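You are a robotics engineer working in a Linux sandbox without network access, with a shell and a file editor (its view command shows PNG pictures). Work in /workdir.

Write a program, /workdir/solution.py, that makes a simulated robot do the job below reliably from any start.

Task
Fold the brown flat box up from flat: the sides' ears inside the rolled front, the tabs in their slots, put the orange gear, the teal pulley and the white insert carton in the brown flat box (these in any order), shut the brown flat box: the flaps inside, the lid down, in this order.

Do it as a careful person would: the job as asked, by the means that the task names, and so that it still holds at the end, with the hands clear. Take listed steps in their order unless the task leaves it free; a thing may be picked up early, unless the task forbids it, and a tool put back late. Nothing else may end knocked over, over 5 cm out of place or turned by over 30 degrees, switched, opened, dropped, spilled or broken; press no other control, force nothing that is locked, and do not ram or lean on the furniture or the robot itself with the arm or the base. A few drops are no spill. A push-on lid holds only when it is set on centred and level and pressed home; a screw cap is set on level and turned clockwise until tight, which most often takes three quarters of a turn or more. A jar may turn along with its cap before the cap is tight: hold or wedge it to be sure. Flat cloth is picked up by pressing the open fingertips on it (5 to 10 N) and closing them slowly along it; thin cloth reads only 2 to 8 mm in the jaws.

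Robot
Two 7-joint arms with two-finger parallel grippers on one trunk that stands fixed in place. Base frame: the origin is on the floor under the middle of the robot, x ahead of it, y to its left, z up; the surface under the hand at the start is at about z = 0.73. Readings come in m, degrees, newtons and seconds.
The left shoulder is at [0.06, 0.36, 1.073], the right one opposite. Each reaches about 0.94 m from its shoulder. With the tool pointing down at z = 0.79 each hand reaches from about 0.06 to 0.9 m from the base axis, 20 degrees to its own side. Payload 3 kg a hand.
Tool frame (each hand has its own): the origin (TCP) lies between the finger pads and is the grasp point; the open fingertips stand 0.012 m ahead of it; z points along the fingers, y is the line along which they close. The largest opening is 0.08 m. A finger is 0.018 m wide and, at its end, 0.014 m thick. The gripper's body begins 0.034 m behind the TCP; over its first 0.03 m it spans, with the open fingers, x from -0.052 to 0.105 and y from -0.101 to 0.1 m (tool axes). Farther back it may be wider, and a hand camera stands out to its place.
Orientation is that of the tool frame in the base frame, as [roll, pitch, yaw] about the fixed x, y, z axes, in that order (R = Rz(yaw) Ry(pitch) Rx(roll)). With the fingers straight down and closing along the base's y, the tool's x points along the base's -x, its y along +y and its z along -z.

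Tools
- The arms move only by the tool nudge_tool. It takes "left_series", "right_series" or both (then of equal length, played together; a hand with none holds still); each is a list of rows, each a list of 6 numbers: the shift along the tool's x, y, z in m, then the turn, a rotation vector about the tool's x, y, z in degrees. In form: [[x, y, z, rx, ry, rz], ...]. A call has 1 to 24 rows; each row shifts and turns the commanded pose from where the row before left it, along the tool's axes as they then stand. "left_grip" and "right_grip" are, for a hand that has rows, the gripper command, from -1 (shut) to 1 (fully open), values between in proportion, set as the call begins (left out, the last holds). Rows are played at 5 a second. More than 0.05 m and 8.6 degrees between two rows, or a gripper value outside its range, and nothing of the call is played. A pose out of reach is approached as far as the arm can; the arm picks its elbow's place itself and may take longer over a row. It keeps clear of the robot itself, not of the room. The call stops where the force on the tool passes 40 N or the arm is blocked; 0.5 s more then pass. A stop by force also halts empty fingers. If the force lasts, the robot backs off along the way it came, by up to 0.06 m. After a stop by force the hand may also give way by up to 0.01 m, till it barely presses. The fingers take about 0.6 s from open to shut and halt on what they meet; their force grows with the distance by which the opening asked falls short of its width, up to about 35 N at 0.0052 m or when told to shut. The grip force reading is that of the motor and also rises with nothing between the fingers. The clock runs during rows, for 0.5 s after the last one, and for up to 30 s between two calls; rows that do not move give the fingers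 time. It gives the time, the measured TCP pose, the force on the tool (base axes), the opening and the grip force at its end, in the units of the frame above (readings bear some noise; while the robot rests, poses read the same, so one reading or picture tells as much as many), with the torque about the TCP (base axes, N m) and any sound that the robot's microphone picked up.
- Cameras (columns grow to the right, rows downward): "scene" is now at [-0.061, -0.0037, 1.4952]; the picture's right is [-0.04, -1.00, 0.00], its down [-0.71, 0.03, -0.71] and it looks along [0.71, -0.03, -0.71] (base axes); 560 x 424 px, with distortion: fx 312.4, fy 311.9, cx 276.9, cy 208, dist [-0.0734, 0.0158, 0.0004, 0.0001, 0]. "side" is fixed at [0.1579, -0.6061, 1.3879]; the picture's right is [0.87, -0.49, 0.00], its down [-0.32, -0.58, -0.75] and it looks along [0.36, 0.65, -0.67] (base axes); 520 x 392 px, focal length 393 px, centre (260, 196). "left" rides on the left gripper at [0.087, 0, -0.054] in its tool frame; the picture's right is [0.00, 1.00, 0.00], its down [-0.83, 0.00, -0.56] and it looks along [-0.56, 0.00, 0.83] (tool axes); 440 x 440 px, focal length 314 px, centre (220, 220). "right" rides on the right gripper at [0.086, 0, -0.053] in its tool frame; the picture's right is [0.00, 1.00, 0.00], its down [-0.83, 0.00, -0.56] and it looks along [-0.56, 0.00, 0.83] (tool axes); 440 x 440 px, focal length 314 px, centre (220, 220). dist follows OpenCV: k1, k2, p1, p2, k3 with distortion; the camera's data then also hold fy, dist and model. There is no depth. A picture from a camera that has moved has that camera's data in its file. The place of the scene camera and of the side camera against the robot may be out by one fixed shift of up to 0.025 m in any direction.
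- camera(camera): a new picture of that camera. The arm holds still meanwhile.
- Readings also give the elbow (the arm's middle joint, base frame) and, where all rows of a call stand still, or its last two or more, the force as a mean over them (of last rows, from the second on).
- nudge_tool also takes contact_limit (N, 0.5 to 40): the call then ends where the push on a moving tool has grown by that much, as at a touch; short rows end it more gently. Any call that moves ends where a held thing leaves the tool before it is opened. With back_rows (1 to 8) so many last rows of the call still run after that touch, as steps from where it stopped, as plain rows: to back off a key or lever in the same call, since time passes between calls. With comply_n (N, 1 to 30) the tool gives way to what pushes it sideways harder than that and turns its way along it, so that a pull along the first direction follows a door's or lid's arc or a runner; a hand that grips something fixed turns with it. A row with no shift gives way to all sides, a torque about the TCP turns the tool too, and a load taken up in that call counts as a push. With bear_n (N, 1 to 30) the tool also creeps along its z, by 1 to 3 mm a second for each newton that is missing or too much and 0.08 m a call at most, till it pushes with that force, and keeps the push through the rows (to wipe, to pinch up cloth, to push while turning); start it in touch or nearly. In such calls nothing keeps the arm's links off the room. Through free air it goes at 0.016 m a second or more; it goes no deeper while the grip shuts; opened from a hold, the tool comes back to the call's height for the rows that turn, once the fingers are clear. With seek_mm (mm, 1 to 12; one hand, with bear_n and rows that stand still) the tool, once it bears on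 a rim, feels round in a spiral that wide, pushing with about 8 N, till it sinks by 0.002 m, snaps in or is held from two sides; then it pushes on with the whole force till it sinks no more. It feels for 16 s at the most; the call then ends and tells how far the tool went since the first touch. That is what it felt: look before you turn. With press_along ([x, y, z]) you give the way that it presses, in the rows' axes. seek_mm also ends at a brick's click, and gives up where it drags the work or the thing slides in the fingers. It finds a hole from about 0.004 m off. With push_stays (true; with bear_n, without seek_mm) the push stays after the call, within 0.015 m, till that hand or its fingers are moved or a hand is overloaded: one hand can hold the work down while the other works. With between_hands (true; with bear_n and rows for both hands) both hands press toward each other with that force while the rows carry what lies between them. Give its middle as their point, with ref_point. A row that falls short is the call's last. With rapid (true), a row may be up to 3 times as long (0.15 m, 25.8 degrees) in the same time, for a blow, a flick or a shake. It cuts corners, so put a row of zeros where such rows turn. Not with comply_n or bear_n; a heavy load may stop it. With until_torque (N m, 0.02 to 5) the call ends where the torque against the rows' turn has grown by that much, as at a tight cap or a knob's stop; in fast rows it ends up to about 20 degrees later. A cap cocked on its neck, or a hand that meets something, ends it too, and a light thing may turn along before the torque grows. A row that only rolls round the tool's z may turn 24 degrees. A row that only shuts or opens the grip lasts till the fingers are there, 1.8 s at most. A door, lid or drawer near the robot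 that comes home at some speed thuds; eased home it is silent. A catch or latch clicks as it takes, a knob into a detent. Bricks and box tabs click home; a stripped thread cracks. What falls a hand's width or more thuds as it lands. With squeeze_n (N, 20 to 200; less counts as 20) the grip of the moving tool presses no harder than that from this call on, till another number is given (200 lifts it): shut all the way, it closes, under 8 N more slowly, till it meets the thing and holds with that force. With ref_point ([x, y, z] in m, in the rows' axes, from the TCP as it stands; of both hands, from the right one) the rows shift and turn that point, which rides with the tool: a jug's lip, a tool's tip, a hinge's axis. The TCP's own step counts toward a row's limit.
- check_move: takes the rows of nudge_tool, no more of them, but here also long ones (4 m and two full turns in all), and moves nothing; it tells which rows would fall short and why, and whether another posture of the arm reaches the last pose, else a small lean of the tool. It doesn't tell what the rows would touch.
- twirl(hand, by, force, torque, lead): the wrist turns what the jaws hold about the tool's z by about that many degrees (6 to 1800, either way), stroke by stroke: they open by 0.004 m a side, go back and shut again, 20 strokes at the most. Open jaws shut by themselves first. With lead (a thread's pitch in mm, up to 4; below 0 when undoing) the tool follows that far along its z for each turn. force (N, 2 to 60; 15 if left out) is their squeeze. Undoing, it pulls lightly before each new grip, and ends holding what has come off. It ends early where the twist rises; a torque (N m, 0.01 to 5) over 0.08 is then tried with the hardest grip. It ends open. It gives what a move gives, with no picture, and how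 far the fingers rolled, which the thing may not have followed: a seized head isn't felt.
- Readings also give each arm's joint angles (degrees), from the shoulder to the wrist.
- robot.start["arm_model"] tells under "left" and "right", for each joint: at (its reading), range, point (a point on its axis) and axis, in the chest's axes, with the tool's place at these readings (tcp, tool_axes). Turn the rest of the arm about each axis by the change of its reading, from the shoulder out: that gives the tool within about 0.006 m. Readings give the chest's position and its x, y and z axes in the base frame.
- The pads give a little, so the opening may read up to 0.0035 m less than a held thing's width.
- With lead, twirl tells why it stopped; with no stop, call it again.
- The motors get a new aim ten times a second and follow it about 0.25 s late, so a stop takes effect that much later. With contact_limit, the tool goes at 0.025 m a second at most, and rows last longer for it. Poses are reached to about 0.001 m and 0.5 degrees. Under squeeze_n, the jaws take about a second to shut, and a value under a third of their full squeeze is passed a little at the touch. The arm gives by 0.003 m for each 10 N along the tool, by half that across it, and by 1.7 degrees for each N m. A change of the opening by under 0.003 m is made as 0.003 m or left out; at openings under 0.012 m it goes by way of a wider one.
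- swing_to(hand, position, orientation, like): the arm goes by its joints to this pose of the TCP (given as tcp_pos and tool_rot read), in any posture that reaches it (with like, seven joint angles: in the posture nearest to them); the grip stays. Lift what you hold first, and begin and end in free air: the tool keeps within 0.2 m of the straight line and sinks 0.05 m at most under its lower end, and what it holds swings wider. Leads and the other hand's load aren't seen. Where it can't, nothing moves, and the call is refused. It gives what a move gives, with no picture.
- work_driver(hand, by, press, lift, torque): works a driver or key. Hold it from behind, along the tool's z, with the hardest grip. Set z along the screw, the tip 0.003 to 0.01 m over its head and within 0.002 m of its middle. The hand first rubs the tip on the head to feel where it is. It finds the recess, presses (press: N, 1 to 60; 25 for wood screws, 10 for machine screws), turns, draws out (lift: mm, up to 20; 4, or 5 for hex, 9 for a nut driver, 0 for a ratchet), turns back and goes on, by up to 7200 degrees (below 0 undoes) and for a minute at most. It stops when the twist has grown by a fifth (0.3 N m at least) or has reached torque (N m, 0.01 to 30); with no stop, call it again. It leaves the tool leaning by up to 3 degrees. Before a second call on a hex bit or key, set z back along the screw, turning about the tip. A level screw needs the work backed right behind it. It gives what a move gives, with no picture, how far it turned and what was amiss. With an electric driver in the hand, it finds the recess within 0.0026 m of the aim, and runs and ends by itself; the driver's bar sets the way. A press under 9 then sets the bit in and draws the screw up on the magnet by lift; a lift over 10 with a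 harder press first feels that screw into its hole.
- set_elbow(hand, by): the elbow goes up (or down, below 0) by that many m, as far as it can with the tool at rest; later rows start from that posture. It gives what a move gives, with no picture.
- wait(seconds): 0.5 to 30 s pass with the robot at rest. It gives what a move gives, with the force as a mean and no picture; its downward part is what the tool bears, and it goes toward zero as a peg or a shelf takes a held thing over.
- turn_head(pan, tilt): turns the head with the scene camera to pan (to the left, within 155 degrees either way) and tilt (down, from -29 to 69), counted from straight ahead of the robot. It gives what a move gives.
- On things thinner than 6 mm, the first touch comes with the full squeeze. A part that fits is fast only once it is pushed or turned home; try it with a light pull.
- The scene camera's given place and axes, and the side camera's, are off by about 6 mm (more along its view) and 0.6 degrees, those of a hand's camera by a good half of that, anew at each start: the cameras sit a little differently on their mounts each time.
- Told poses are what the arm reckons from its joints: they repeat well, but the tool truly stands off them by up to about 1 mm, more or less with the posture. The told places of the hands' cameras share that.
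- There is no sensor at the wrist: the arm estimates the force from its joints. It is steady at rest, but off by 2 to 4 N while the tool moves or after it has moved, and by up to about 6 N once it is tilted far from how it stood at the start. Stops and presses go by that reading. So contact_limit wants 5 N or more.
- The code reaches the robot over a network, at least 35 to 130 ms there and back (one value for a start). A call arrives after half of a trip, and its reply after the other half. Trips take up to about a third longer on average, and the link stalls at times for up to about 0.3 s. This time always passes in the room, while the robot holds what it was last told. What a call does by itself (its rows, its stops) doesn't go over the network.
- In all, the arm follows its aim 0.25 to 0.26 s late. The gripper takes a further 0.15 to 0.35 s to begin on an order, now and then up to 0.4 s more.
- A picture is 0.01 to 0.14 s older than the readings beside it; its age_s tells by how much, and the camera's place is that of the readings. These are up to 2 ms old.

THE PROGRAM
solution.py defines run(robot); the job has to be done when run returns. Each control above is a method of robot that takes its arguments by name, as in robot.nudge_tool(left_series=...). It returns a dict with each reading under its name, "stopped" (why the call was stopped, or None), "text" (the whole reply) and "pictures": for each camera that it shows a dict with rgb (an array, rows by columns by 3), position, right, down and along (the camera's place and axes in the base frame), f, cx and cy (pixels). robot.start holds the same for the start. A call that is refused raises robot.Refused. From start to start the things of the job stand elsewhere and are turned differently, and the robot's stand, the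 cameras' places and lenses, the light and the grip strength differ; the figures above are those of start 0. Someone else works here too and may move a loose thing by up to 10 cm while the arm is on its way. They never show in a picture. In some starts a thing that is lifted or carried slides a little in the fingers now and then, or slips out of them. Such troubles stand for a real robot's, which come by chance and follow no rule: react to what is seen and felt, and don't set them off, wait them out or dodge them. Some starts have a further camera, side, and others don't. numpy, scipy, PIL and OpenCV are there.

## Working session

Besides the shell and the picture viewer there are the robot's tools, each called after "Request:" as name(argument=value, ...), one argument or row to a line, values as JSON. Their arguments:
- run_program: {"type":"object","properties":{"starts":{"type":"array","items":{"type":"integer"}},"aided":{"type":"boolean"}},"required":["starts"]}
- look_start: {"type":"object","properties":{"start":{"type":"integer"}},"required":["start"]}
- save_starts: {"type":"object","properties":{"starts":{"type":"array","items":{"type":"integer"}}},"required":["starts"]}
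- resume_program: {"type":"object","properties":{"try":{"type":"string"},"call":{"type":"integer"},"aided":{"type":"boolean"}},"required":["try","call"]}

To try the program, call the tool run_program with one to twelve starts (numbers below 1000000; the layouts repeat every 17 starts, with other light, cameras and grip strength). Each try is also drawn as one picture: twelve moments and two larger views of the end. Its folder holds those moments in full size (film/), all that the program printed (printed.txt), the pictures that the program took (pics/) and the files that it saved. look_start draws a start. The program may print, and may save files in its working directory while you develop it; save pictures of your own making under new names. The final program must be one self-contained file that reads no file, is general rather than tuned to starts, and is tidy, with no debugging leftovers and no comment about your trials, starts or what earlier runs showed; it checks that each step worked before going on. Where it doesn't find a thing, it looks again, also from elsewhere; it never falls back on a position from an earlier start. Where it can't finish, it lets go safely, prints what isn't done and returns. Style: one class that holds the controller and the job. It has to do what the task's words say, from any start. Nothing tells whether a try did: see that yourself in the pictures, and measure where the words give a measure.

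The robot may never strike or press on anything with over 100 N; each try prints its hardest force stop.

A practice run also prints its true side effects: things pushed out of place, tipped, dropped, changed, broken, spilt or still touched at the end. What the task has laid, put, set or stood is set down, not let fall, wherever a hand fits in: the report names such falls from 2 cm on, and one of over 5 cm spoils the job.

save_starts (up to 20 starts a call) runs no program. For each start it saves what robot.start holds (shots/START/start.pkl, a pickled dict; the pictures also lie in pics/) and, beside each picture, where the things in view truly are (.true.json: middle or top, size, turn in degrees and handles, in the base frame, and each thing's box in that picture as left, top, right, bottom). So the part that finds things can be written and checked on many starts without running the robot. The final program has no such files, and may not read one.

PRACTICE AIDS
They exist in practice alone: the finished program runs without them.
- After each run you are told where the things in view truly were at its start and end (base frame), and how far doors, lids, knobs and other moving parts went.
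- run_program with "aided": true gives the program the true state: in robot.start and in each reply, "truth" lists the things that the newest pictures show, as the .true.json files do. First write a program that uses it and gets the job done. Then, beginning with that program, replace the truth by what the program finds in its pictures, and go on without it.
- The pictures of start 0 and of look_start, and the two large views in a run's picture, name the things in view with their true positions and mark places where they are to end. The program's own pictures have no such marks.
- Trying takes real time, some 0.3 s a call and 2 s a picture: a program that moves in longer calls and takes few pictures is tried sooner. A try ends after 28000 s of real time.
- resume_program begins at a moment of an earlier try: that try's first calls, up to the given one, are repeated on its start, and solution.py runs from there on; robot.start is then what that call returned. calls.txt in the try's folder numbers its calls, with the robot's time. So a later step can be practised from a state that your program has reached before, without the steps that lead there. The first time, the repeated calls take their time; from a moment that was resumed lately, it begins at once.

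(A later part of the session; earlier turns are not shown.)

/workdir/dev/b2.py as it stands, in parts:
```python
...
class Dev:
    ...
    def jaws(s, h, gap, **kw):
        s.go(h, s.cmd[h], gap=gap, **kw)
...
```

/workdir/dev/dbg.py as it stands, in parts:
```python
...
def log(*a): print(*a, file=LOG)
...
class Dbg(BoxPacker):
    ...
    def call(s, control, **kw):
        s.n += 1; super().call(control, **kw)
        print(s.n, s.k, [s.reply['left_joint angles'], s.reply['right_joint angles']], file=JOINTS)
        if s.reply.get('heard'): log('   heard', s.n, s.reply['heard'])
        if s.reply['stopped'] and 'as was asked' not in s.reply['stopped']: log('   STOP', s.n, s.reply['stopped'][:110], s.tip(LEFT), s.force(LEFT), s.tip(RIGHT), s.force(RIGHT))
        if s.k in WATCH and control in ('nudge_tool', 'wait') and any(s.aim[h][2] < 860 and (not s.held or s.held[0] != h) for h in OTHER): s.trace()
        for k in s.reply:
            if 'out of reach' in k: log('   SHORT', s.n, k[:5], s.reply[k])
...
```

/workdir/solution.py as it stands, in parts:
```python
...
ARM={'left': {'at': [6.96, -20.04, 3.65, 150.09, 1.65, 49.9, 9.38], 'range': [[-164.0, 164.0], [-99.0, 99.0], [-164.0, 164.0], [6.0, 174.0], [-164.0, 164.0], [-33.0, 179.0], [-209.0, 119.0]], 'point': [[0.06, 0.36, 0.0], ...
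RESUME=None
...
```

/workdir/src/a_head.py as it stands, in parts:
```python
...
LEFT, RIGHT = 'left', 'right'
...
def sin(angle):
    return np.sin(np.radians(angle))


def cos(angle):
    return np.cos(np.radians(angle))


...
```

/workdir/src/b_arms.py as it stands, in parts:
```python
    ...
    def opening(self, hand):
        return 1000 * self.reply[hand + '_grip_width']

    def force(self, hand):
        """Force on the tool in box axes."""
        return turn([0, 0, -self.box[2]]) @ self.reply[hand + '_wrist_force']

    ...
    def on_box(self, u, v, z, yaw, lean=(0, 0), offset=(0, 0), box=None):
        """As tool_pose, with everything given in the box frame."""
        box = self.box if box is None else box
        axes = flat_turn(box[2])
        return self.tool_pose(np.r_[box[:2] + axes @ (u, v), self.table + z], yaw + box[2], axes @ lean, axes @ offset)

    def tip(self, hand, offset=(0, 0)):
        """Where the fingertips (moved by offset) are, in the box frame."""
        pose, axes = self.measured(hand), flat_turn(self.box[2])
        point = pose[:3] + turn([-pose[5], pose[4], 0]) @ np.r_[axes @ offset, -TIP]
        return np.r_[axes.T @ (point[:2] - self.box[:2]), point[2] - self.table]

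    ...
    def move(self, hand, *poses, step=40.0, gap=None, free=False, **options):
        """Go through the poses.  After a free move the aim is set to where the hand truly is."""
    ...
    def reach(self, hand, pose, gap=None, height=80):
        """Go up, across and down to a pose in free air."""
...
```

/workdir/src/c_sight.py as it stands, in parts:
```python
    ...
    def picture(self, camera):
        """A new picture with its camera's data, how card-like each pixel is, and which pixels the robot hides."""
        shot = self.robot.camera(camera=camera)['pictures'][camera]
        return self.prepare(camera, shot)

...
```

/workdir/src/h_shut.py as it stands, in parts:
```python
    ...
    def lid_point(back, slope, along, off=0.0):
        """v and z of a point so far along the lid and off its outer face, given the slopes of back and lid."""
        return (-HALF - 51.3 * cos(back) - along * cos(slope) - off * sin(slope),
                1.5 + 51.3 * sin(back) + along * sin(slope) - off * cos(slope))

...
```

```bash
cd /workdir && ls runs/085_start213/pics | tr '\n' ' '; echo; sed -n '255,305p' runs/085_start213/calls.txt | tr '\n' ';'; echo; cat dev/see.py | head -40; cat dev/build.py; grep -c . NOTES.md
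```

```text
000_left.json 000_left.png 000_right.json 000_right.png 000_scene.json 000_scene.png 000_side.json 000_side.png 009_scene.json 009_scene.png 010_scene.json 010_scene.png 020_right.json 020_right.png 025_right.json 025_right.png 028_right.json 028_right.png 033_left.json 033_left.png 037_left.json 037_left.png 041_left.json 041_left.png 046_scene.json 046_scene.png 052_left.json 052_left.png 062_left.json 062_left.png 084_left.json 084_left.png 103_left.json 103_left.png 115_right.json 115_right.png 134_right.json 134_right.png 146_right.json 146_right.png 157_right.json 157_right.png 167_right.json 167_right.png 200_left.json 200_left.png 238_left.json 238_left.png 258_left.json 258_left.png 262_left.json 262_left.png 279_left.json 279_left.png 288_left.json 288_left.png 297_left.json 297_left.png 329_scene.json 329_scene.png 338_left.json 338_left.png 355_scene.json 355_scene.png 363_left.json 363_left.png 585_scene.json 585_scene.png 
255 480.5 s nudge_tool;256 481.6 s wait;257 481.8 s camera;258 485.1 s nudge_tool;259 486.4 s nudge_tool;260 490.6 s nudge_tool;261 492.0 s nudge_tool;262 496.0 s nudge_tool;263 500.3 s nudge_tool;264 501.5 s nudge_tool;265 503.2 s nudge_tool;266 504.5 s nudge_tool;267 505.5 s nudge_tool;268 507.0 s nudge_tool;269 508.4 s nudge_tool;270 509.7 s nudge_tool;271 511.0 s nudge_tool;272 512.5 s nudge_tool;273 514.4 s nudge_tool;274 516.0 s nudge_tool;275 517.9 s nudge_tool;276 519.0 s nudge_tool;277 520.0 s nudge_tool;278 521.0 s nudge_tool;279 522.2 s nudge_tool;280 523.3 s nudge_tool;281 524.5 s nudge_tool;282 525.3 s nudge_tool;283 526.4 s nudge_tool;284 527.6 s nudge_tool;285 530.4 s nudge_tool;286 533.6 s nudge_tool;287 533.8 s camera;288 539.6 s nudge_tool;289 540.7 s nudge_tool;290 541.9 s nudge_tool;291 543.1 s nudge_tool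;292 544.1 s nudge_tool;293 545.0 s nudge_tool;294 548.8 s nudge_tool;295 549.9 s wait;296 550.0 s camera;297 554.2 s nudge_tool;298 555.4 s nudge_tool;299 559.6 s nudge_tool;300 560.9 s nudge_tool;301 564.9 s nudge_tool;302 568.9 s nudge_tool;303 570.5 s nudge_tool;304 571.5 s nudge_tool;305 573.5 s nudge_tool;
exec(open('/workdir/dev/off.py').read())
import os,re
def load(run,n):
    d=glob.glob(f'/workdir/runs/{run}*')[0]; f=glob.glob(f'{d}/see_{n:03d}_*.pkl')[0]; cam=f[:-4].split('_')[-1]
    state,reply,*shot=pickle.load(open(f,'rb'))
    b=BoxPacker.__new__(BoxPacker); b.__dict__.update(state); b.reply=reply
    return b,cam,d,shot
def pic(d,name):
    j=json.load(open(f'{d}/pics/{name}.json')); j['rgb']=cv2.imread(f'{d}/pics/{name}.png')[...,::-1]; return j
def views(run):
    d=glob.glob(f'/workdir/runs/{run}*')[0]
    S=sorted(glob.glob(d+'/see_*.pkl')); P=sorted(f[:-4] for f in os.listdir(d+'/pics') if f.endswith('.png') and not f.startswith('000'))
    out={}
    for cam in ('left','right'):
        s=[f for f in S if cam in f]; p=[f for f in P if cam in f]
        for a,b in zip(s[::-1],p[::-1]): out[int(a.split('see_')[1][:3])]=b
    return dict(sorted(out.items()))
def get(run,n):
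    b,cam,d,_=load(run,n); sh=pic(d,views(run)[n]); return b,b.prepare(cam,sh),sh
def draw(b,v):
    im=v['rgb'].copy(); m=b.render(v); im[cv2.morphologyEx(m,cv2.MORPH_GRADIENT,np.ones((2,2)))>0]=(0,255,0); return im
import sys,glob,pickle
# build.py [final] [stop=N] [resume=RUN:STEP] [v] [extra=file]
A=dict(a.split('=') if '=' in a else (a,1) for a in sys.argv[1:])
s=''.join(open(f).read() for f in sorted(glob.glob('/workdir/src/*.py')))
if 'final' not in A:
    R=None
    if 'resume' in A:
        r,k=A['resume'].split(':'); d=glob.glob(f'/workdir/runs/{r}*')[0]; raw=open(f'{d}/state_{int(k):02d}.pkl','rb').read(); n=pickle.loads(raw)['n']
        R=(int(k),n,raw.hex()); print('resume',d.split('/')[-1],'call',n)
    s+=f"\nARM={pickle.load(open('/workdir/shots/0/start.pkl','rb'))['arm_model']!r}\nRESUME={R!r}\nSPLIT={A.get('split',0)}\nSTOP={A.get('stop',99)}\nONCE={'once' in A}\nVERBOSE={'v' in A}\nWATCH=[{A.get('watch','')}]\n"+open('/workdir/dev/dbg.py').read()
    if 'extra' in A: s+=open(A['extra']).read()
open('/workdir/solution.py','w').write(s); compile(s,'s','exec')
62
```

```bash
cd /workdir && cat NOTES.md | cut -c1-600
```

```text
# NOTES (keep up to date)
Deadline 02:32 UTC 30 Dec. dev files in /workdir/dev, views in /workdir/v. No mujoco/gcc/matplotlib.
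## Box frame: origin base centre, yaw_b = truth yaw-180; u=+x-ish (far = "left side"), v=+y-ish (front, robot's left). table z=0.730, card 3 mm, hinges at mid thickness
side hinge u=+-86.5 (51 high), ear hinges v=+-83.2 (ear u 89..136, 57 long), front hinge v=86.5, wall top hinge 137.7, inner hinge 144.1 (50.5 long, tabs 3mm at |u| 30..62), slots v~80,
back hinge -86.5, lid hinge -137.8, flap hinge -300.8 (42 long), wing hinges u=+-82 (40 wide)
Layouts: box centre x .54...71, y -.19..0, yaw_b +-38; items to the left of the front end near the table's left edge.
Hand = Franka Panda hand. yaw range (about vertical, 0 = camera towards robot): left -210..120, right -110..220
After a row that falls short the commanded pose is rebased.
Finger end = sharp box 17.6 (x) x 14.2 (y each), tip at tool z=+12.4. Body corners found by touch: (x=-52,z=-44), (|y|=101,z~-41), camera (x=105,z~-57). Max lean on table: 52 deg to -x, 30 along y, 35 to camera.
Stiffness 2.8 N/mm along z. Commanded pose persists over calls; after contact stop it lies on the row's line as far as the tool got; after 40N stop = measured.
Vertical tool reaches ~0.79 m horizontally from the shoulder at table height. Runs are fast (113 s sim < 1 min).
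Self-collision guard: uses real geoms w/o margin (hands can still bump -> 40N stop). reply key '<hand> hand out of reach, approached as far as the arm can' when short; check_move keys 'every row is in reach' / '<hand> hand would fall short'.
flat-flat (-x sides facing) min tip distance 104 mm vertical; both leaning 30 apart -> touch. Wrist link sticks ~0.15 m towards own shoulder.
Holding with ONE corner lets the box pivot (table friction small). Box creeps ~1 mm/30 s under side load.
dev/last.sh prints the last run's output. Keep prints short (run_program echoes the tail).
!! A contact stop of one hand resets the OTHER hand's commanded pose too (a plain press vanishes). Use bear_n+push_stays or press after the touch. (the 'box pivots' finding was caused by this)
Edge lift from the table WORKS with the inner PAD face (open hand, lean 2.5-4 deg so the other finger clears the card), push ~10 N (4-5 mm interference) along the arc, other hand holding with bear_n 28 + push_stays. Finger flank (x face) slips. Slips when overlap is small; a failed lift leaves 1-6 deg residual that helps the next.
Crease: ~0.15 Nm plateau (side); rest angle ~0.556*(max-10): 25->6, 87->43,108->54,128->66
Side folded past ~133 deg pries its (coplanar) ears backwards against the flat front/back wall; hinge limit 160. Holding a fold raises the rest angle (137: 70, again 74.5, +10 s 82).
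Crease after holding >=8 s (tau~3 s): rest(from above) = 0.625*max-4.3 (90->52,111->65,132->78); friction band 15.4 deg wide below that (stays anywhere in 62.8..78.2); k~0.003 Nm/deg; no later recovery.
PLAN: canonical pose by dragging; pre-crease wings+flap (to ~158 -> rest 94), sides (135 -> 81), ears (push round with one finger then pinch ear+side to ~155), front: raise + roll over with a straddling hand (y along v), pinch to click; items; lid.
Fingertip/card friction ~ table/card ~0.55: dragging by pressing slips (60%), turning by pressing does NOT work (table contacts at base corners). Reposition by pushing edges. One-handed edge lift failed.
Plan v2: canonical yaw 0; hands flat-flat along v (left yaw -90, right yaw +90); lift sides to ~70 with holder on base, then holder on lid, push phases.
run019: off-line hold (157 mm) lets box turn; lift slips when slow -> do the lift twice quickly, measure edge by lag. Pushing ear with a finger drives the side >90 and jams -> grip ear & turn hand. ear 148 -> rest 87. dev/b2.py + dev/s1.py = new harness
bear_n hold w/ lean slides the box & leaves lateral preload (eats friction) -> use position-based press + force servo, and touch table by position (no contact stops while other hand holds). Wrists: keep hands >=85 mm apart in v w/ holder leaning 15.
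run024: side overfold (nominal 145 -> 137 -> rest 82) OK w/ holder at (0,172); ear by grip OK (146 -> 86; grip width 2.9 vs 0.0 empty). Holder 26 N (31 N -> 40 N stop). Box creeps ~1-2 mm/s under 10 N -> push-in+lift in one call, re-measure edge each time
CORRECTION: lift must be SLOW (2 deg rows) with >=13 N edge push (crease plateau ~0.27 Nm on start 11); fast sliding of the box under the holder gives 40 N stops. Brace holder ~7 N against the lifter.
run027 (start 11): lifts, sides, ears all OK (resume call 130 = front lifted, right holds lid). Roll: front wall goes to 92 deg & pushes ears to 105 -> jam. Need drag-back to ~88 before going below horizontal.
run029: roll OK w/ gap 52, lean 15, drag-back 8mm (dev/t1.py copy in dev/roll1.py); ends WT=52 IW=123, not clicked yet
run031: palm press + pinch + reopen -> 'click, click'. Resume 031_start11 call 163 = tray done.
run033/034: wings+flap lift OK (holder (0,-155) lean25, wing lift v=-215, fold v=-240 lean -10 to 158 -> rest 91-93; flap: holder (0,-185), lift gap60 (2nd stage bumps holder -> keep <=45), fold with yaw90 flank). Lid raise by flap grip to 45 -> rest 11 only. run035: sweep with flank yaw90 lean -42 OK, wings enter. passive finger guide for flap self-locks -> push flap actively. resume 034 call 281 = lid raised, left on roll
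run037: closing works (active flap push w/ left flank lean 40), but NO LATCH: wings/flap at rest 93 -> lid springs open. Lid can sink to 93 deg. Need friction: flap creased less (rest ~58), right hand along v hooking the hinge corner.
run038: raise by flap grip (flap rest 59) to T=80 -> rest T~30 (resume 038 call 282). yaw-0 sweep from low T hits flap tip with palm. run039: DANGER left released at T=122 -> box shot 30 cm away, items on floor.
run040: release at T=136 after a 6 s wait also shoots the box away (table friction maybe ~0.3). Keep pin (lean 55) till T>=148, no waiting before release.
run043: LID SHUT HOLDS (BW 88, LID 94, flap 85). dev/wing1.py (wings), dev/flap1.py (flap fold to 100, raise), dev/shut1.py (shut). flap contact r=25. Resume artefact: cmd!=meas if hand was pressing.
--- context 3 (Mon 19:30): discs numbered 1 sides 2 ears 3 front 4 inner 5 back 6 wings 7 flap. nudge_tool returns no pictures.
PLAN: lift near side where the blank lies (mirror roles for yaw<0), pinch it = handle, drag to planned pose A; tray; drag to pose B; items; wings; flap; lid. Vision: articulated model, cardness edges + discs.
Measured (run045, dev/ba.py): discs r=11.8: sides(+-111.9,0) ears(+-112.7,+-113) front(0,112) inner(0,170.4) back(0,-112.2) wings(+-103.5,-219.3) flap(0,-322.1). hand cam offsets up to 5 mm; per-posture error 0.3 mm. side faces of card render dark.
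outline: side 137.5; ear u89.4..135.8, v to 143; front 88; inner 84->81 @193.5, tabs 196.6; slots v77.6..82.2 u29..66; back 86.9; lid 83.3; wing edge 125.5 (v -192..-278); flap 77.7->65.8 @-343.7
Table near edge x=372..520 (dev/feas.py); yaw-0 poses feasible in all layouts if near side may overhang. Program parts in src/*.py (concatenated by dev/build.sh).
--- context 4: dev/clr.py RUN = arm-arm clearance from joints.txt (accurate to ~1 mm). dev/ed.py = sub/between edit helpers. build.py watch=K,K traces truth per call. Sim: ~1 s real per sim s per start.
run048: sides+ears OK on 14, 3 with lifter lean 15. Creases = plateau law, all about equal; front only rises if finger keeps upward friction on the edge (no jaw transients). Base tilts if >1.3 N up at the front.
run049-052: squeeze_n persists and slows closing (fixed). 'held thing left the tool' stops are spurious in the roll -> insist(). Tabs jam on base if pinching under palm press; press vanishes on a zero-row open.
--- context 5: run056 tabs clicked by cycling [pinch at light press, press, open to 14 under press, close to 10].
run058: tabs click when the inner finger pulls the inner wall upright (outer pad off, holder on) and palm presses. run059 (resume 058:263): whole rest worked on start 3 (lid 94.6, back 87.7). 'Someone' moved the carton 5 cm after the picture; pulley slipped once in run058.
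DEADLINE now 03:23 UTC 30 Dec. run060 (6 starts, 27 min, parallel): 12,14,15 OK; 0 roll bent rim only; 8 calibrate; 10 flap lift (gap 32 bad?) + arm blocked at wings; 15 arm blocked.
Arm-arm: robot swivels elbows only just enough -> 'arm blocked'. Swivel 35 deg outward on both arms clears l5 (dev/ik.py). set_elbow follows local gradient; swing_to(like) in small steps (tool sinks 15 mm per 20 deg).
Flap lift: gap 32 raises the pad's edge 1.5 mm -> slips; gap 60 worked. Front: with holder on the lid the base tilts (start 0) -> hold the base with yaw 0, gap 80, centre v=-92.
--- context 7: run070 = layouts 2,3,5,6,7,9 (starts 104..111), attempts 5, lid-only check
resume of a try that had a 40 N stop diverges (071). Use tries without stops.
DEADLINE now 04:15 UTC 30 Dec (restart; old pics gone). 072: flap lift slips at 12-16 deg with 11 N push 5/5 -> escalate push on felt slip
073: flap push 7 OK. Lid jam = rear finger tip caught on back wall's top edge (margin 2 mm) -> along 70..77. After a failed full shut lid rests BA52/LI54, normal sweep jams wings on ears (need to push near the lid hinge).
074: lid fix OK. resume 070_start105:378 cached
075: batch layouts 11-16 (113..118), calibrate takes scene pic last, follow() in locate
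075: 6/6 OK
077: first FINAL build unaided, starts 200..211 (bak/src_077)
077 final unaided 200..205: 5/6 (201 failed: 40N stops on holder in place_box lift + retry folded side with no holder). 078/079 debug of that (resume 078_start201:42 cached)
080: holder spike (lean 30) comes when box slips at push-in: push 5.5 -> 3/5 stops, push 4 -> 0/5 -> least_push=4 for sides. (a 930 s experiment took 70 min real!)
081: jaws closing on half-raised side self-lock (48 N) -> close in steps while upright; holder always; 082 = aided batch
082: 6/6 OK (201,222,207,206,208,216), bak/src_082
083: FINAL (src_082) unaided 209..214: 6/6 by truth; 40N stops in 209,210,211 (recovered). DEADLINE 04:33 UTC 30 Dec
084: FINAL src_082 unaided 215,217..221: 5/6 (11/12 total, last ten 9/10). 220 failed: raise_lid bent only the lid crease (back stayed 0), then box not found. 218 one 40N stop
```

```bash
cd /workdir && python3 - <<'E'
import cv2,numpy as np
d='runs/085_start213/pics/'
ims=[cv2.imread(d+n+'.png') for n in ('297_left','338_left','363_left')]
s=[cv2.resize(cv2.imread(d+n+'.png')[130:330,170:390],(440,400),interpolation=cv2.INTER_CUBIC) for n in ('329_scene','355_scene','585_scene')]
cv2.imwrite('v/m.png',np.vstack([np.hstack(ims),np.hstack(s)]))
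E
```

```text
(no output)
```

View /workdir/v/m.png

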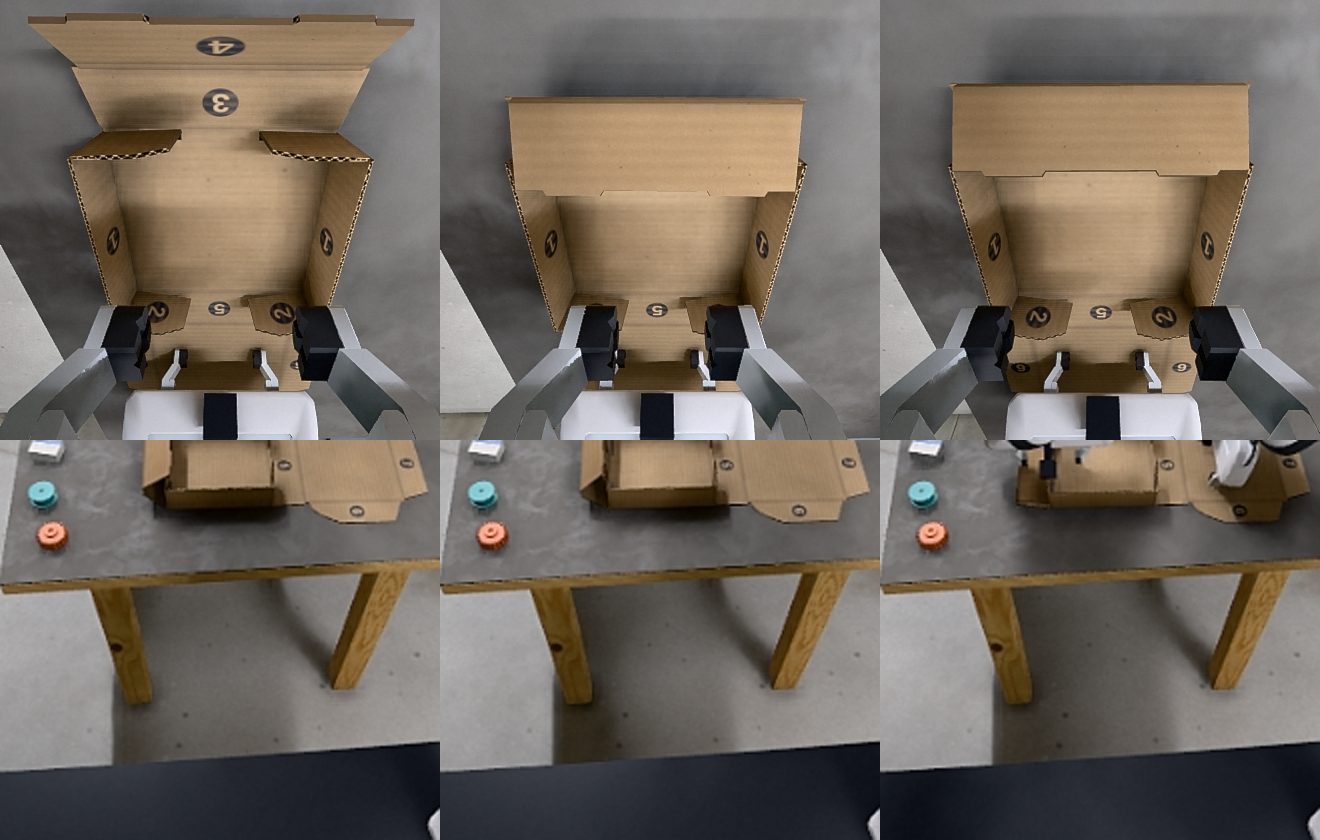

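```bash
cd /workdir && ls runs/084_start220 runs/084_start220/film; ls runs/084_start220/pics | grep png | tail -14 | tr '\n' ' '; cat runs/084_start220/printed.txt; tail -75 runs/084_start220/calls.txt | tr '\n' ';'
```

```text
runs/084_start220:
calls.txt
film
film.png
pics
printed.txt
solution.py

runs/084_start220/film:
00_0s.png
01_42s.png
02_98s.png
03_140s.png
04_228s.png
05_370s.png
06_569s.png
07_745s.png
08_922s.png
09_950s.png
10_979s.png
11_1009s.png
535_right.png 545_right.png 550_right.png 584_right.png 594_scene.png 596_scene.png 604_scene.png 606_scene.png 614_scene.png 616_scene.png 624_scene.png 626_scene.png 634_scene.png 636_scene.png Trouble: the box is not seen where it should be
Trouble: the box is not found
Trouble: the box is not found
Trouble: the box is not found
Trouble: the box is not found
Trouble: the box is not found
Not done: the flaps inside and the lid down
517 887.9 s nudge_tool;518 889.1 s nudge_tool;519 890.5 s nudge_tool;520 891.9 s nudge_tool;521 895.1 s nudge_tool;522 896.5 s nudge_tool;523 898.0 s nudge_tool;524 899.4 s nudge_tool;525 900.8 s nudge_tool;526 902.0 s nudge_tool;527 903.6 s nudge_tool;528 912.2 s wait;529 914.0 s nudge_tool;530 918.0 s nudge_tool;531 919.3 s nudge_tool;532 920.4 s wait;533 920.5 s camera;534 922.3 s nudge_tool;535 923.5 s nudge_tool;536 925.1 s nudge_tool;537 926.3 s nudge_tool;538 927.7 s nudge_tool;539 930.3 s nudge_tool;540 932.8 s swing_to;541 934.4 s nudge_tool;542 934.5 s camera;543 938.6 s turn_head;544 938.7 s camera;545 942.7 s turn_head;546 943.5 s nudge_tool;547 944.7 s nudge_tool;548 945.9 s nudge_tool;549 947.1 s nudge_tool;550 948.2 s nudge_tool;551 949.4 s nudge_tool;552 949.5 s camera;553 953.6 s turn_head;554 953.7 s camera;555 957.7 s turn_head;556 958.5 s nudge_tool;557 959.8 s nudge_tool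;558 960.5 s nudge_tool;559 961.7 s nudge_tool;560 962.9 s nudge_tool;561 964.1 s nudge_tool;562 964.2 s camera;563 968.0 s turn_head;564 968.1 s camera;565 972.3 s turn_head;566 973.1 s nudge_tool;567 974.3 s nudge_tool;568 975.1 s nudge_tool;569 976.2 s nudge_tool;570 977.5 s nudge_tool;571 978.7 s nudge_tool;572 978.7 s camera;573 982.6 s turn_head;574 982.7 s camera;575 986.8 s turn_head;576 987.6 s nudge_tool;577 988.8 s nudge_tool;578 989.6 s nudge_tool;579 990.8 s nudge_tool;580 992.7 s nudge_tool;581 993.9 s nudge_tool;582 994.0 s camera;583 997.7 s turn_head;584 997.8 s camera;585 1001.8 s turn_head;586 1003.4 s nudge_tool;587 1004.6 s nudge_tool;588 1005.4 s nudge_tool;589 1006.6 s nudge_tool;590 1007.8 s nudge_tool;591 1009.0 s nudge_tool;
```

```bash
cd /workdir && ls runs/084_start220/pics | grep png | tail -22 | tr '\n' ' '; sed -n '478,517p' runs/084_start220/calls.txt | tr '\n' ';'; python3 - <<'E'
import cv2,numpy as np
d='runs/084_start220/'
ims=[cv2.imread(d+'pics/'+n+'.png') for n in ('545_right','550_right','584_right')]
s=[cv2.resize(cv2.imread(d+n+'.png'),(440,333)) for n in ('pics/594_scene','film/07_745s','film/08_922s')]
cv2.imwrite('v/m.png',np.vstack([np.hstack(ims),np.hstack(s)]))
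E
```

```text
435_left.png 444_right.png 463_right.png 473_right.png 476_right.png 495_right.png 504_right.png 515_right.png 535_right.png 545_right.png 550_right.png 584_right.png 594_scene.png 596_scene.png 604_scene.png 606_scene.png 614_scene.png 616_scene.png 624_scene.png 626_scene.png 634_scene.png 636_scene.png 478 801.5 s nudge_tool;479 803.1 s nudge_tool;480 804.5 s nudge_tool;481 809.9 s nudge_tool;482 811.1 s nudge_tool;483 812.1 s nudge_tool;484 815.1 s nudge_tool;485 816.2 s wait;486 816.3 s camera;487 817.8 s nudge_tool;488 818.8 s nudge_tool;489 822.3 s nudge_tool;490 830.9 s wait;491 832.9 s nudge_tool;492 833.9 s nudge_tool;493 835.0 s nudge_tool;494 836.1 s wait;495 836.2 s camera;496 837.7 s nudge_tool;497 840.7 s nudge_tool;498 842.8 s nudge_tool;499 843.9 s wait;500 844.0 s camera;501 845.1 s nudge_tool;502 846.5 s nudge_tool;503 847.3 s nudge_tool;504 851.0 s nudge_tool;505 852.6 s nudge_tool;506 853.7 s nudge_tool;507 855.3 s nudge_tool;508 859.7 s nudge_tool;509 866.3 s wait;510 868.3 s nudge_tool;511 869.5 s nudge_tool;512 870.5 s nudge_tool;513 875.7 s nudge_tool;514 880.9 s nudge_tool;515 884.7 s nudge_tool;516 886.5 s nudge_tool;517 887.9 s nudge_tool;
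```

View /workdir/v/m.png

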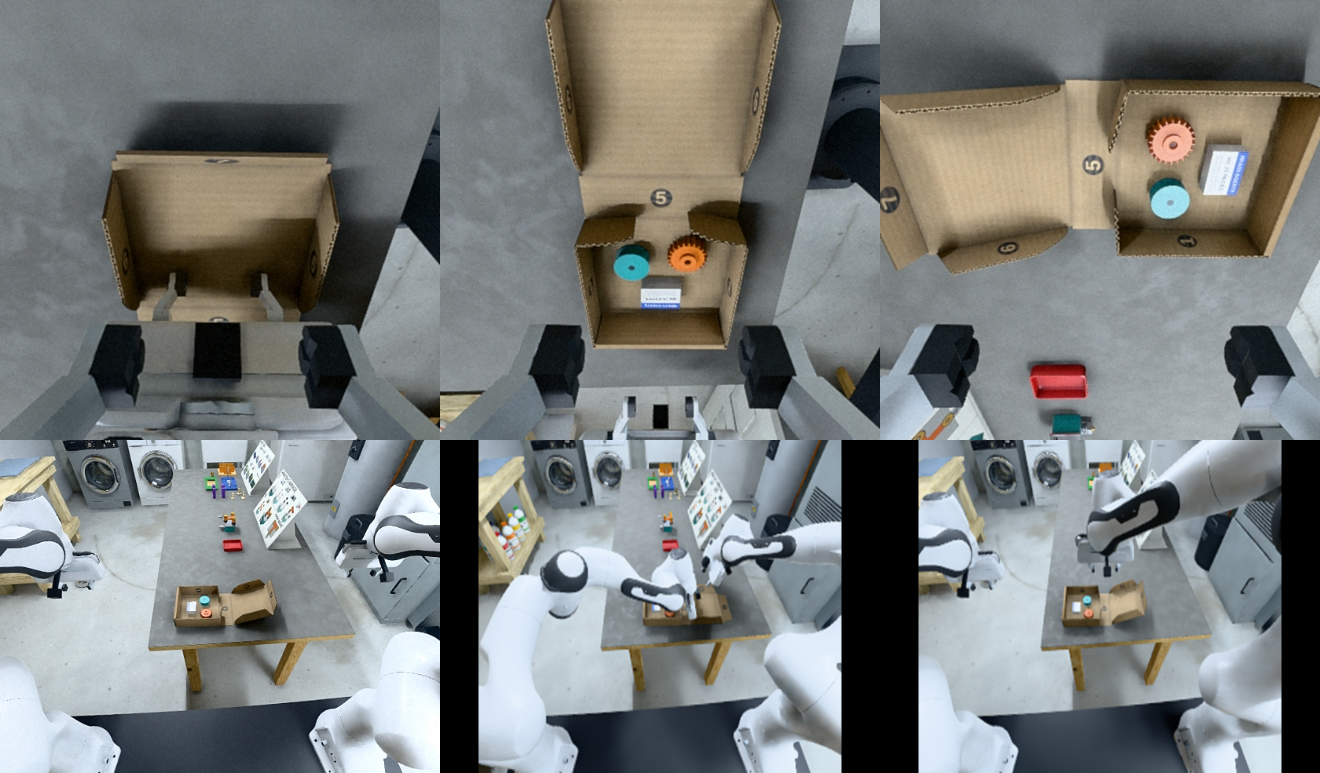

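```bash
cd /workdir && cat > dev/x220.py <<'E'

def run(robot):
    s = Dbg(robot)
    try:
        aim = s.aim; s.__dict__.update(pickle.loads(bytes.fromhex(RESUME[2]))); s.aim = aim; s.arm_model = s.arm_model or ARM; s.n = 503; s.k = 22
        s.picture('scene'); t = s.T['brown flat box']
        s.box = np.array([t['centre'][0] * 1000 - 1.3, t['centre'][1] * 1000 + 1, t['yaw'] % 360 - 180])
        s.held = (LEFT, 0, 83); s.aim[LEFT] = s.aim[LEFT] - (0, 0, 5, 0, 0, 0)
        log('box', s.box, 'pin', s.tip(LEFT), s.force(LEFT), {k: v for k, v in t.items() if k != 'box'})
        def trace():
            s.n += 1; T = {}
            for c in ('scene', 'left'):
                T.update({t['name'].replace('brown flat box ', ''): t for t in s.robot.camera(camera=c).get('truth', [])})
            t = T.get('brown flat box')
            log(s.n, s.tip(RIGHT).round(), s.force(RIGHT).round(), 'g%.1f' % s.opening(RIGHT), 'H', s.tip(LEFT), s.force(LEFT).round(), t and (np.round(1000 * np.array(t['centre']) - np.r_[s.box[:2], 730]), t['tilt']), {n: T[n]['now'] for n in ('back wall', 'lid', 'lid flap') if n in T})
        s.trace = lambda: None
        def grip(slope, out=20):
            flap = 65 + 0.85 * slope
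            v, z = s.lid_point(0.7 * slope, slope, 163)
            return s.on_box(0, v - out * cos(flap), z + out * sin(flap), 0, (0, flap - 90))
        s.reach(RIGHT, grip(0, 80), 30); s.move(RIGHT, grip(0)); s.jaws(RIGHT, 0, squeeze_n=20); trace()
        S = np.linspace(0, 80, 20)[1:]
        for i in range(0, 19, 3):
            s.move(RIGHT, *[grip(a) for a in S[i:i + 3]]); trace()
        s.call('wait', seconds=6); trace()
        s.move(RIGHT, *[grip(slope) for slope in np.linspace(80, 40, 8)[1:]]); trace()
        s.jaws(RIGHT, 30); s.move(RIGHT, grip(40, 70), free=True); trace()
    except Exception: log(traceback.format_exc()[-900:])
E
python3 dev/build.py resume=085_start220:22 extra=dev/x220.py
```

```text
resume 085_start220 call 463
```

Request:
resume_program(
  try="084_start220",
  call=503,
  aided=true,
)

```text
start 220: the program ran to its end; ended at 876 s after 38 calls; force stops 0; side effects: parts box roll is still touched; picture: runs/086_start220/film.png
truly, at the start (base frame, m): brown flat box middle [0.603, -0.142, 0.731], turned 173.0 degrees; orange gear middle [0.456, 0.08, 0.741], turned 141.0 degrees; brown flat box inside top [0.603, -0.144, 0.733], turned 173.0 degrees; teal pulley middle [0.537, 0.15, 0.74], turned 23.0 degrees; white insert carton middle [0.752, 0.085, 0.74], turned -104.0 degrees; brown flat box lid middle [0.576, -0.359, 0.731], turned to 0.0 degrees (shut 90.0, open 0.0); brown flat box back wall middle [0.589, -0.253, 0.731], turned to -0.0 degrees (shut 90.0, open 0.0); brown flat box right lid wing middle [0.474, -0.35, 0.731], turned to 0.0 degrees (shut 90.0, open 0.0); brown flat box left lid wing middle [0.677, -0.375, 0.731], turned to 0.0 degrees (shut 90.0, open 0.0); brown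 flat box lid flap middle [0.563, -0.461, 0.731], turned to 0.0 degrees (shut 90.0, open 0.0); brown flat box right back ear middle [0.478, -0.239, 0.731], turned to 0.0 degrees (shut 90.0, open 0.0); brown flat box left back ear middle [0.7, -0.267, 0.731], turned to 0.0 degrees (shut 90.0, open 0.0); brown flat box inner wall middle [0.624, 0.026, 0.731], turned to -0.0 degrees (shut 90.0, open 0.0); brown flat box right side middle [0.492, -0.128, 0.731], turned to 0.0 degrees (shut 90.0, open 0.0); brown flat box left side middle [0.714, -0.156, 0.731], turned to 0.0 degrees (shut 90.0, open 0.0); brown flat box wall top middle [0.621, -0.002, 0.731], turned to -0.0 degrees (shut 90.0, open 0.0)
truly, at the end (base frame, m): brown flat box middle [0.564, -0.045, 0.732], turned 177.0 degrees; orange gear middle [0.531, -0.081, 0.744], turned 167.0 degrees; brown flat box inside top [0.564, -0.047, 0.733], turned 177.0 degrees; teal pulley middle [0.597, -0.074, 0.743], turned 52.0 degrees; white insert carton middle [0.565, -0.018, 0.743], turned -3.0 degrees; brown flat box wall top middle [0.568, 0.039, 0.783], turned to 88.0 degrees (shut 90.0, open 0.0); brown flat box inner wall middle [0.567, 0.035, 0.758], turned to 91.2 degrees (shut 90.0, open 0.0); brown flat box front wall middle [0.568, 0.042, 0.757], turned to 89.4 degrees (shut 90.0, open 0.0); brown flat box right front ear middle [0.51, 0.041, 0.757], turned to 89.6 degrees (shut 90.0, open 0.0); brown flat box left front ear middle [0.625, 0.036, 0.757], turned to 89.6 degrees (shut 90.0, open 0.0); brown flat box lid flap middle [0.552, -0.329, 0.827], turned to 57.3 degrees (shut 90.0, open 0.0); brown flat box right side middle [0.477, -0.041, 0.757], turned to 89.1 degrees (shut 90.0, open 0.0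); brown flat box left side middle [0.651, -0.049, 0.757], turned to 89.1 degrees (shut 90.0, open 0.0); brown flat box lid middle [0.555, -0.255, 0.769], turned to 27.1 degrees (shut 90.0, open 0.0); brown flat box right lid wing middle [0.474, -0.245, 0.788], turned to 93.1 degrees (shut 90.0, open 0.0); brown flat box left back ear middle [0.619, -0.133, 0.757], turned to 85.6 degrees (shut 90.0, open 0.0)
truly, parts that move: brown flat box lid turns from 90 (shut) to 0 (open) degrees: 0 at the start, 0 to 66.7 on the way, 27.1 at the end; brown flat box back wall turns from 90 (shut) to 0 (open) degrees: -0 at the start, -0.9 to 0.4 on the way, -0 at the end; brown flat box right lid wing turns from 90 (shut) to 0 (open) degrees: 0 at the start, 0 to 157.1 on the way, 93.1 at the end; brown flat box left lid wing turns from 90 (shut) to 0 (open) degrees: 0 at the start, 0 to 156.4 on the way, 92.6 at the end; brown flat box lid flap turns from 90 (shut) to 0 (open) degrees: 0 at the start, 0 to 101.3 on the way, 57.3 at the end; brown flat box right back ear turns from 90 (shut) to 0 (open) degrees: 0 at the start, -7.9 to 145.5 on the way, 77.1 at the end; brown flat box left back ear turns from 90 (shut) to 0 (open) degrees: 0 at the start, -7.9 to 146 on the way, 85.6 at the end; brown flat box inner wall turns from 90 (shut) to 0 (open) degrees: -0 at the start, -0 to 122.8 on the way, 91.2 at the end
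```

```bash
cd /workdir; cat runs/086_start220/log.txt | cut -c1-330; cat src/g_pack.py
```

```text
box [562.7 -52.   -3. ] pin [-0.1 76.1 61.4] [ 0.2 -3.1 10.6] {'name': 'brown flat box', 'centre': [0.564, -0.053, 0.731], 'size': [0.173, 0.173, 0.003], 'yaw': 177.0, 'tilt': 0, 'foot_top_z': [0.73, 0.733]}
509 [  -1. -310.   20.] [0. 0. 1.] g2.9 H [-0.3 76.4 61.4] [ 1. -2. 12.] (array([ 1., -1.,  1.]), 0) {'lid': 0.1, 'lid flap': 64.9}
511 [  -1. -301.   64.] [-1. -1. -2.] g2.9 H [-0.3 76.2 61.4] [ 1. -2. 12.] (array([ 1., -1.,  1.]), 0) {'lid': 6.4, 'lid flap': 62.7}
513 [  -0. -284.  106.] [-2. -1. -2.] g2.9 H [-0.3 76.4 61.4] [-0. -2. 12.] (array([ 1., -1.,  2.]), 0) {'lid': 12.4, 'lid flap': 60.6}
515 [  -1. -259.  143.] [-2. -1. -2.] g2.9 H [-0.3 76.6 61.5] [ 0. -2. 12.] (array([ 1., -1.,  4.]), 1) {'lid': 23.6, 'lid flap': 57.8}
517 [  -0. -226.  176.] [-1. -3. -2.] g2.9 H [-0.5 75.8 60.6] [ 1. -4.  9.] (array([ 1., -1.,  6.]), 3) {'lid': 35.8, 'lid flap': 55.0}
519 [   0. -188.  200.] [-1. -1. -2.] g2.9 H [-0.3 76.  59.9] [ 1. -3.  8.] (array([1., 0., 9.]), 5) {'lid': 48.3, 'lid flap': 51.4}
521 [  -1. -145.  214.] [-1. -1. -2.] g2.9 H [-0.6 76.2 58.8] [ 1. -4.  5.] (array([ 1.,  0., 11.]), 7) {'lid': 61.5, 'lid flap': 48.4}
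523 [  -1. -130.  218.] [-1. -1. -2.] g2.9 H [-0.7 76.2 58.6] [-1. -3.  5.] (array([ 1.,  0., 12.]), 7) {'lid': 66.0, 'lid flap': 47.1}
525 [  -0. -130.  218.] [-1. -1. -2.] g2.9 H [-0.7 76.6 58.3] [-0. -3.  5.] (array([ 2.,  0., 13.]), 7) {'lid': 66.7, 'lid flap': 47.1}
527 [  -1. -253.  150.] [-1.  2. -2.] g2.9 H [-1.1 75.9 57.8] [-1. -3.  5.] (array([1., 2., 9.]), 5) {'lid': 35.1, 'lid flap': 57.3}
530 [  -1. -246.  198.] [-1.  0. -2.] g29.9 H [-1.1 76.1 57.4] [-0. -4.  2.] (array([1., 7., 2.]), 0) {'lid': 27.1, 'lid flap': 57.3}

    # --------------------------------------------------------------- packing

    def in_box(self, points):
        """How far points of the table lie inside the walls of the tray."""
        return 80 - np.abs((points[..., :2] - self.box[:2]) @ flat_turn(self.box[2])).max(-1)

    def free_around(self, points, name):
        """Distance from points of the table to the walls and to the things other than the named one."""
        places = {other: self.box[:2] + flat_turn(self.box[2]) @ place for other, place in self.packed.items()}
        distances = [np.linalg.norm(points - place[:2], axis=-1) - RADIUS[other]
                     for other, place in {**self.things, **places}.items() if other != name]
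        return np.min(distances + [np.abs(self.in_box(points) + 5) - 5], 0)

    def hand_for(self, point):
        pose = self.tool_pose(np.r_[point, self.table], 0)
        hand = LEFT if self.slack(LEFT, pose) > min(self.slack(RIGHT, pose), 15) else RIGHT
        self.park(OTHER[hand])
        return hand

    def locate(self, name):
        """See a thing from close above, searching the table for it if it is not where it was."""
        for _ in range(3):
            point = self.things[name][:2]
            hand = self.hand_for(point)
            view = self.peer(hand, point, 0, 130, 13)
            if self.in_box(point) > 0:
                self.follow(view)
            place, contrast = self.spot(view, name, point, (130, 130), labelled=name not in self.slipped)
            if contrast > 0.115:
                self.things[name] = place
                if np.linalg.norm(place[:2] - point) < 20:
                    return True
            elif not self.find_things([name]):
                break
        return False

    def best_grasp(self, hand, name, point, grasps):
        """Of the grasps (yaw, width), the one that leaves the fingers the most room, with its least lean."""
        def merit(grasp):
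            yaw, width, lean = grasp
            across = np.outer((-1, 1), flat_turn(yaw)[:, 1])
            fingers = point + across * (width / 2 + 13)
            astride = np.prod(self.in_box(fingers) + 5) < 0
            palm = self.in_box(point + 90 * across).max() > -30 > self.in_box(point)
            slack = self.slack(hand, self.grasp_pose(point, 8, yaw, lean))
            return (min(*self.free_around(fingers, name), 20) + 3 * min(slack, 12) - 30 * astride - 6 * palm
                    - 0.5 * lean - 0.1 * width - 0.02 * abs(yaw + 30 * SIGN[hand]))

        return max(((yaw, width, lean) for yaw, width in grasps if -135 < yaw * SIGN[hand] < 60
                    for lean in (0, 15, 28)), key=merit)

    def grasp_pose(self, point, z, yaw, lean):
        """Pose with the middle of the pads over a point; a lean towards the robot gains reach."""
        return np.r_[point, self.table + z + TIP * cos(lean) + FLANK * sin(lean), yaw, flat_turn(yaw) @ (-lean, 0)]

    def set_down_place(self, hand, name, in_box):
        """A free place in the box, or else one on the table from where the thing can be taken upright."""
        if in_box:
            wanted = self.box[:2] + flat_turn(self.box[2]) @ BERTH[name]
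        else:
            wanted = self.things[name][:2]
        points = wanted + np.mgrid[-200:201:5, -200:201:5].reshape(2, -1).T
        free = self.free_around(points, name) - RADIUS[name]
        if in_box:
            lack = np.maximum(8 - free, 0) + np.maximum(RADIUS[name] + 18 - self.in_box(points), 0)
        else:
            poses = np.c_[points, np.tile([self.table + 20, 0, 0, 0], (len(points), 1))]
            lack = np.maximum([30 - free, 45 - self.slack(hand, poses), self.in_box(points),
                               points[:, 1] + 20 - self.sure_table[1]], 0).sum(0)
        return points[(np.linalg.norm(points - wanted, axis=1) + 10 * lack).argmin()]

    def take(self, hand, name):
        """Grip a thing where it was last seen.  Gives the yaw and lean of the hand, or None if the grip is amiss."""
        point, turned = self.things[name][:2], self.things[name][2]
        if name == CARTON:
            grasps = [(turned + 90 * k, 50 if k % 2 else 36) for k in range(-4, 3)]
        else:
            grasps = [(yaw, 2 * RADIUS[name]) for yaw in range(-180, 180, 10)]
        yaw, width, lean = self.best_grasp(hand, name, point, grasps)
        self.reach(hand, self.grasp_pose(point, 34, yaw, lean), width + 18)
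        low = self.grasp_pose(point, 7 + CARD * (self.in_box(point) > 0), yaw, lean)
        if self.move(hand, low, step=5, contact_limit=9):
            self.jaws(hand, 0, squeeze_n=20 if name == CARTON else 200)
            if (15 if name in self.slipped else width - 5) < self.opening(hand) < width + 3:
                return yaw, lean
            self.jaws(hand, width + 18)
        return None

    def carry(self, name):
        """Set a thing down in the box (True), or nearer to the robot if it needs a leaning hand."""
        hand = self.hand_for(self.things[name][:2])
        grasp = self.take(hand, name)
        if grasp is None:
            return False
        (yaw, lean), width = grasp, self.opening(hand)
        target = self.set_down_place(hand, name, not lean)
        if not lean:
            yaw = self.best_grasp(hand, name, target, [(self.box[2] + 90 * k, width) for k in (-1, 0, 1)])[0]
        try:
            self.move(hand, self.raised(self.aim[hand], 72), step=20)
            self.move(hand, self.grasp_pose(target, 72, yaw, lean), step=25)
            self.move(hand, self.grasp_pose(target, 24, yaw, lean), step=15)
            self.move(hand, self.grasp_pose(target, 7 + CARD * (not lean), yaw, lean), step=3, contact_limit=7)
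        except RuntimeError as stop:
            if 'left the tool' not in str(stop):
                raise
            self.things[name][:2] = self.aim[hand][:2]
            self.slipped.add(name)
            return False
        self.things[name] = np.r_[target, 0]
        self.jaws(hand, width + 12)
        return not lean

    def pack(self, name):
        """True once the thing has been set down in the box and is seen there, clear of where the flaps go."""
        set_down = False
        for _ in range(7):
            if not self.locate(name):
                return False
            if set_down and self.in_box(self.things[name]) > min(RADIUS[name], 25) + 8:
                self.packed[name] = (self.things.pop(name)[:2] - self.box[:2]) @ flat_turn(self.box[2])
                return True
            set_down = self.carry(name)
        return False
```

```bash
cd /workdir; cat dev/clr.py; cat dev/ed.py; cat dev/ov.sh
```

```text
# offline arm-arm clearance from logged joint angles
import sys,pickle,glob,numpy as np
from scipy.spatial.transform import Rotation as Rot
from scipy.spatial import cKDTree
M=pickle.load(open('/workdir/shots/0/start.pkl','rb'))['arm_model']
def cyl(a,b,r,r2=None,d=9):
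    a,b=np.array(a,float),np.array(b,float); r2=r2 or r; L=np.linalg.norm(b-a); z=(b-a)/L; x=np.cross(z,[.3,.5,.8]); x/=np.linalg.norm(x); y=np.cross(z,x); P=[]
    for t in np.linspace(0,1,int(L/d)+2):
        R=r+(r2-r)*t
        for q in ([R] if 0<t<1 else np.arange(R-5,0,-d)):
            for p in np.linspace(0,2*np.pi,int(2*np.pi*q/d)+2)[1:]: P.append(a+t*(b-a)+q*(np.cos(p)*x+np.sin(p)*y))
    return np.array(P)
def box(*R,d=8):
    G=np.stack(np.meshgrid(*[np.linspace(a,b,int(abs(b-a)/d)+2) for a,b in R],indexing='ij'),-1); m=np.ones(G.shape[:3],bool); m[1:-1,1:-1,1:-1]=0; return G[m]
def links(h):
    m=M[h]; P=1000*np.array(m['point']); A=np.array(m['axis']); w=P[4]; z5=A[4]*np.sign(A[4]@(w-P[3])); y5=A[5]*(1 if h=='right' else -1)
    T=np.array(m['tool_axes']).T; tcp=1000*np.array(m['tcp']); z=T[:,2]; c=tcp-207*z
    l5=np.r_[cyl(w+45*y5,w+124*y5,50),cyl(w+88*y5-30*z5,w+50*y5-170*z5,38,42),cyl(w-170*z5+15*y5,w-300*z5,55)]
    l6=np.r_[cyl(w-44*y5,w+45*y5,48),cyl(c-80*z,c+50*z,44)]
    l7=cyl(c+50*z,c+107*z,44)
    hand=np.r_[box((-20,20),(-101,101),(-34,-60)),box((-31,31),(-100,100),(-60,-100)),box((-52,-20),(-25,25),(-44,-90)),box((30,105),(-22,22),(-57,-85)),box((-9,9),(-54,54),(12,-34))]
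    return {'l5':(5,l5),'l6':(6,l6),'l7':(7,l7),'hand':(7,tcp+hand@T.T)}
LK={h:links(h) for h in M}
def cloud(h,q):
    m=M[h]; P=1000*np.array(m['point']); A=np.array(m['axis']); out={}
    for n,(k,X) in LK[h].items():
        for j in range(k-1,-1,-1): X=P[j]+Rot.from_rotvec(A[j]*np.radians(q[j]-m['at'][j])).apply(X-P[j])
        out[n]=X
    return out
def gap(ql,qr):
    L,R=cloud('left',ql),cloud('right',qr); best=(200,)
    for b,Y in R.items():
        t=cKDTree(Y)
        for a,X in L.items(): best=min(best,(round(float(t.query(X,distance_upper_bound=200)[0].clip(0,300).min())),a,b))
    return best
if __name__=='__main__':
    lim=int(sys.argv[2]) if len(sys.argv)>2 else 30
    for d in sorted(glob.glob('/workdir/runs/%s*'%sys.argv[1])):
        try: J=[l.split(' ',2) for l in open(d+'/joints.txt')]
        except FileNotFoundError:
            J=[(f[-12:],'',repr([r['left_joint angles'],r['right_joint angles']])) for f in sorted(glob.glob(d+'/see*.pkl')) for r in [pickle.load(open(f,'rb'))[1]]]
        best={}
        for n,k,q in J:
            g=gap(*eval(q))
            if g[0]<lim: best[k or n]=min(best.get(k or n,(999,)),(*g,n))
        print(d[14:],' '.join('%s:%d %s-%s@%s'%(k,*v) for k,v in best.items()))
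def sub(f,a,b,n=1):
    f=f if f.startswith('/') else '/workdir/'+f
    s=open(f).read(); assert s.count(a)>=1,(f,a); open(f,'w').write(s.replace(a,b) if n==0 else s.replace(a,b,n))
def between(f,a,b,new):
    f=f if f.startswith('/') else '/workdir/'+f
    s=open(f).read(); i=s.index(a); j=s.index(b,i+1) if b else len(s); open(f,'w').write(s[:i]+new+s[j:])
#!/bin/bash
for d in /workdir/runs/$1*; do echo "== ${d##*/}"; grep -E "STOP|TROUBLE|FAILED|GIVE|END|SHORT|heard|shut |swing|Error|look.* 0\.[0-7][0-9]* \[" $d/log.txt | grep -v "left the tool" | cut -c1-${2:-200}; done
```

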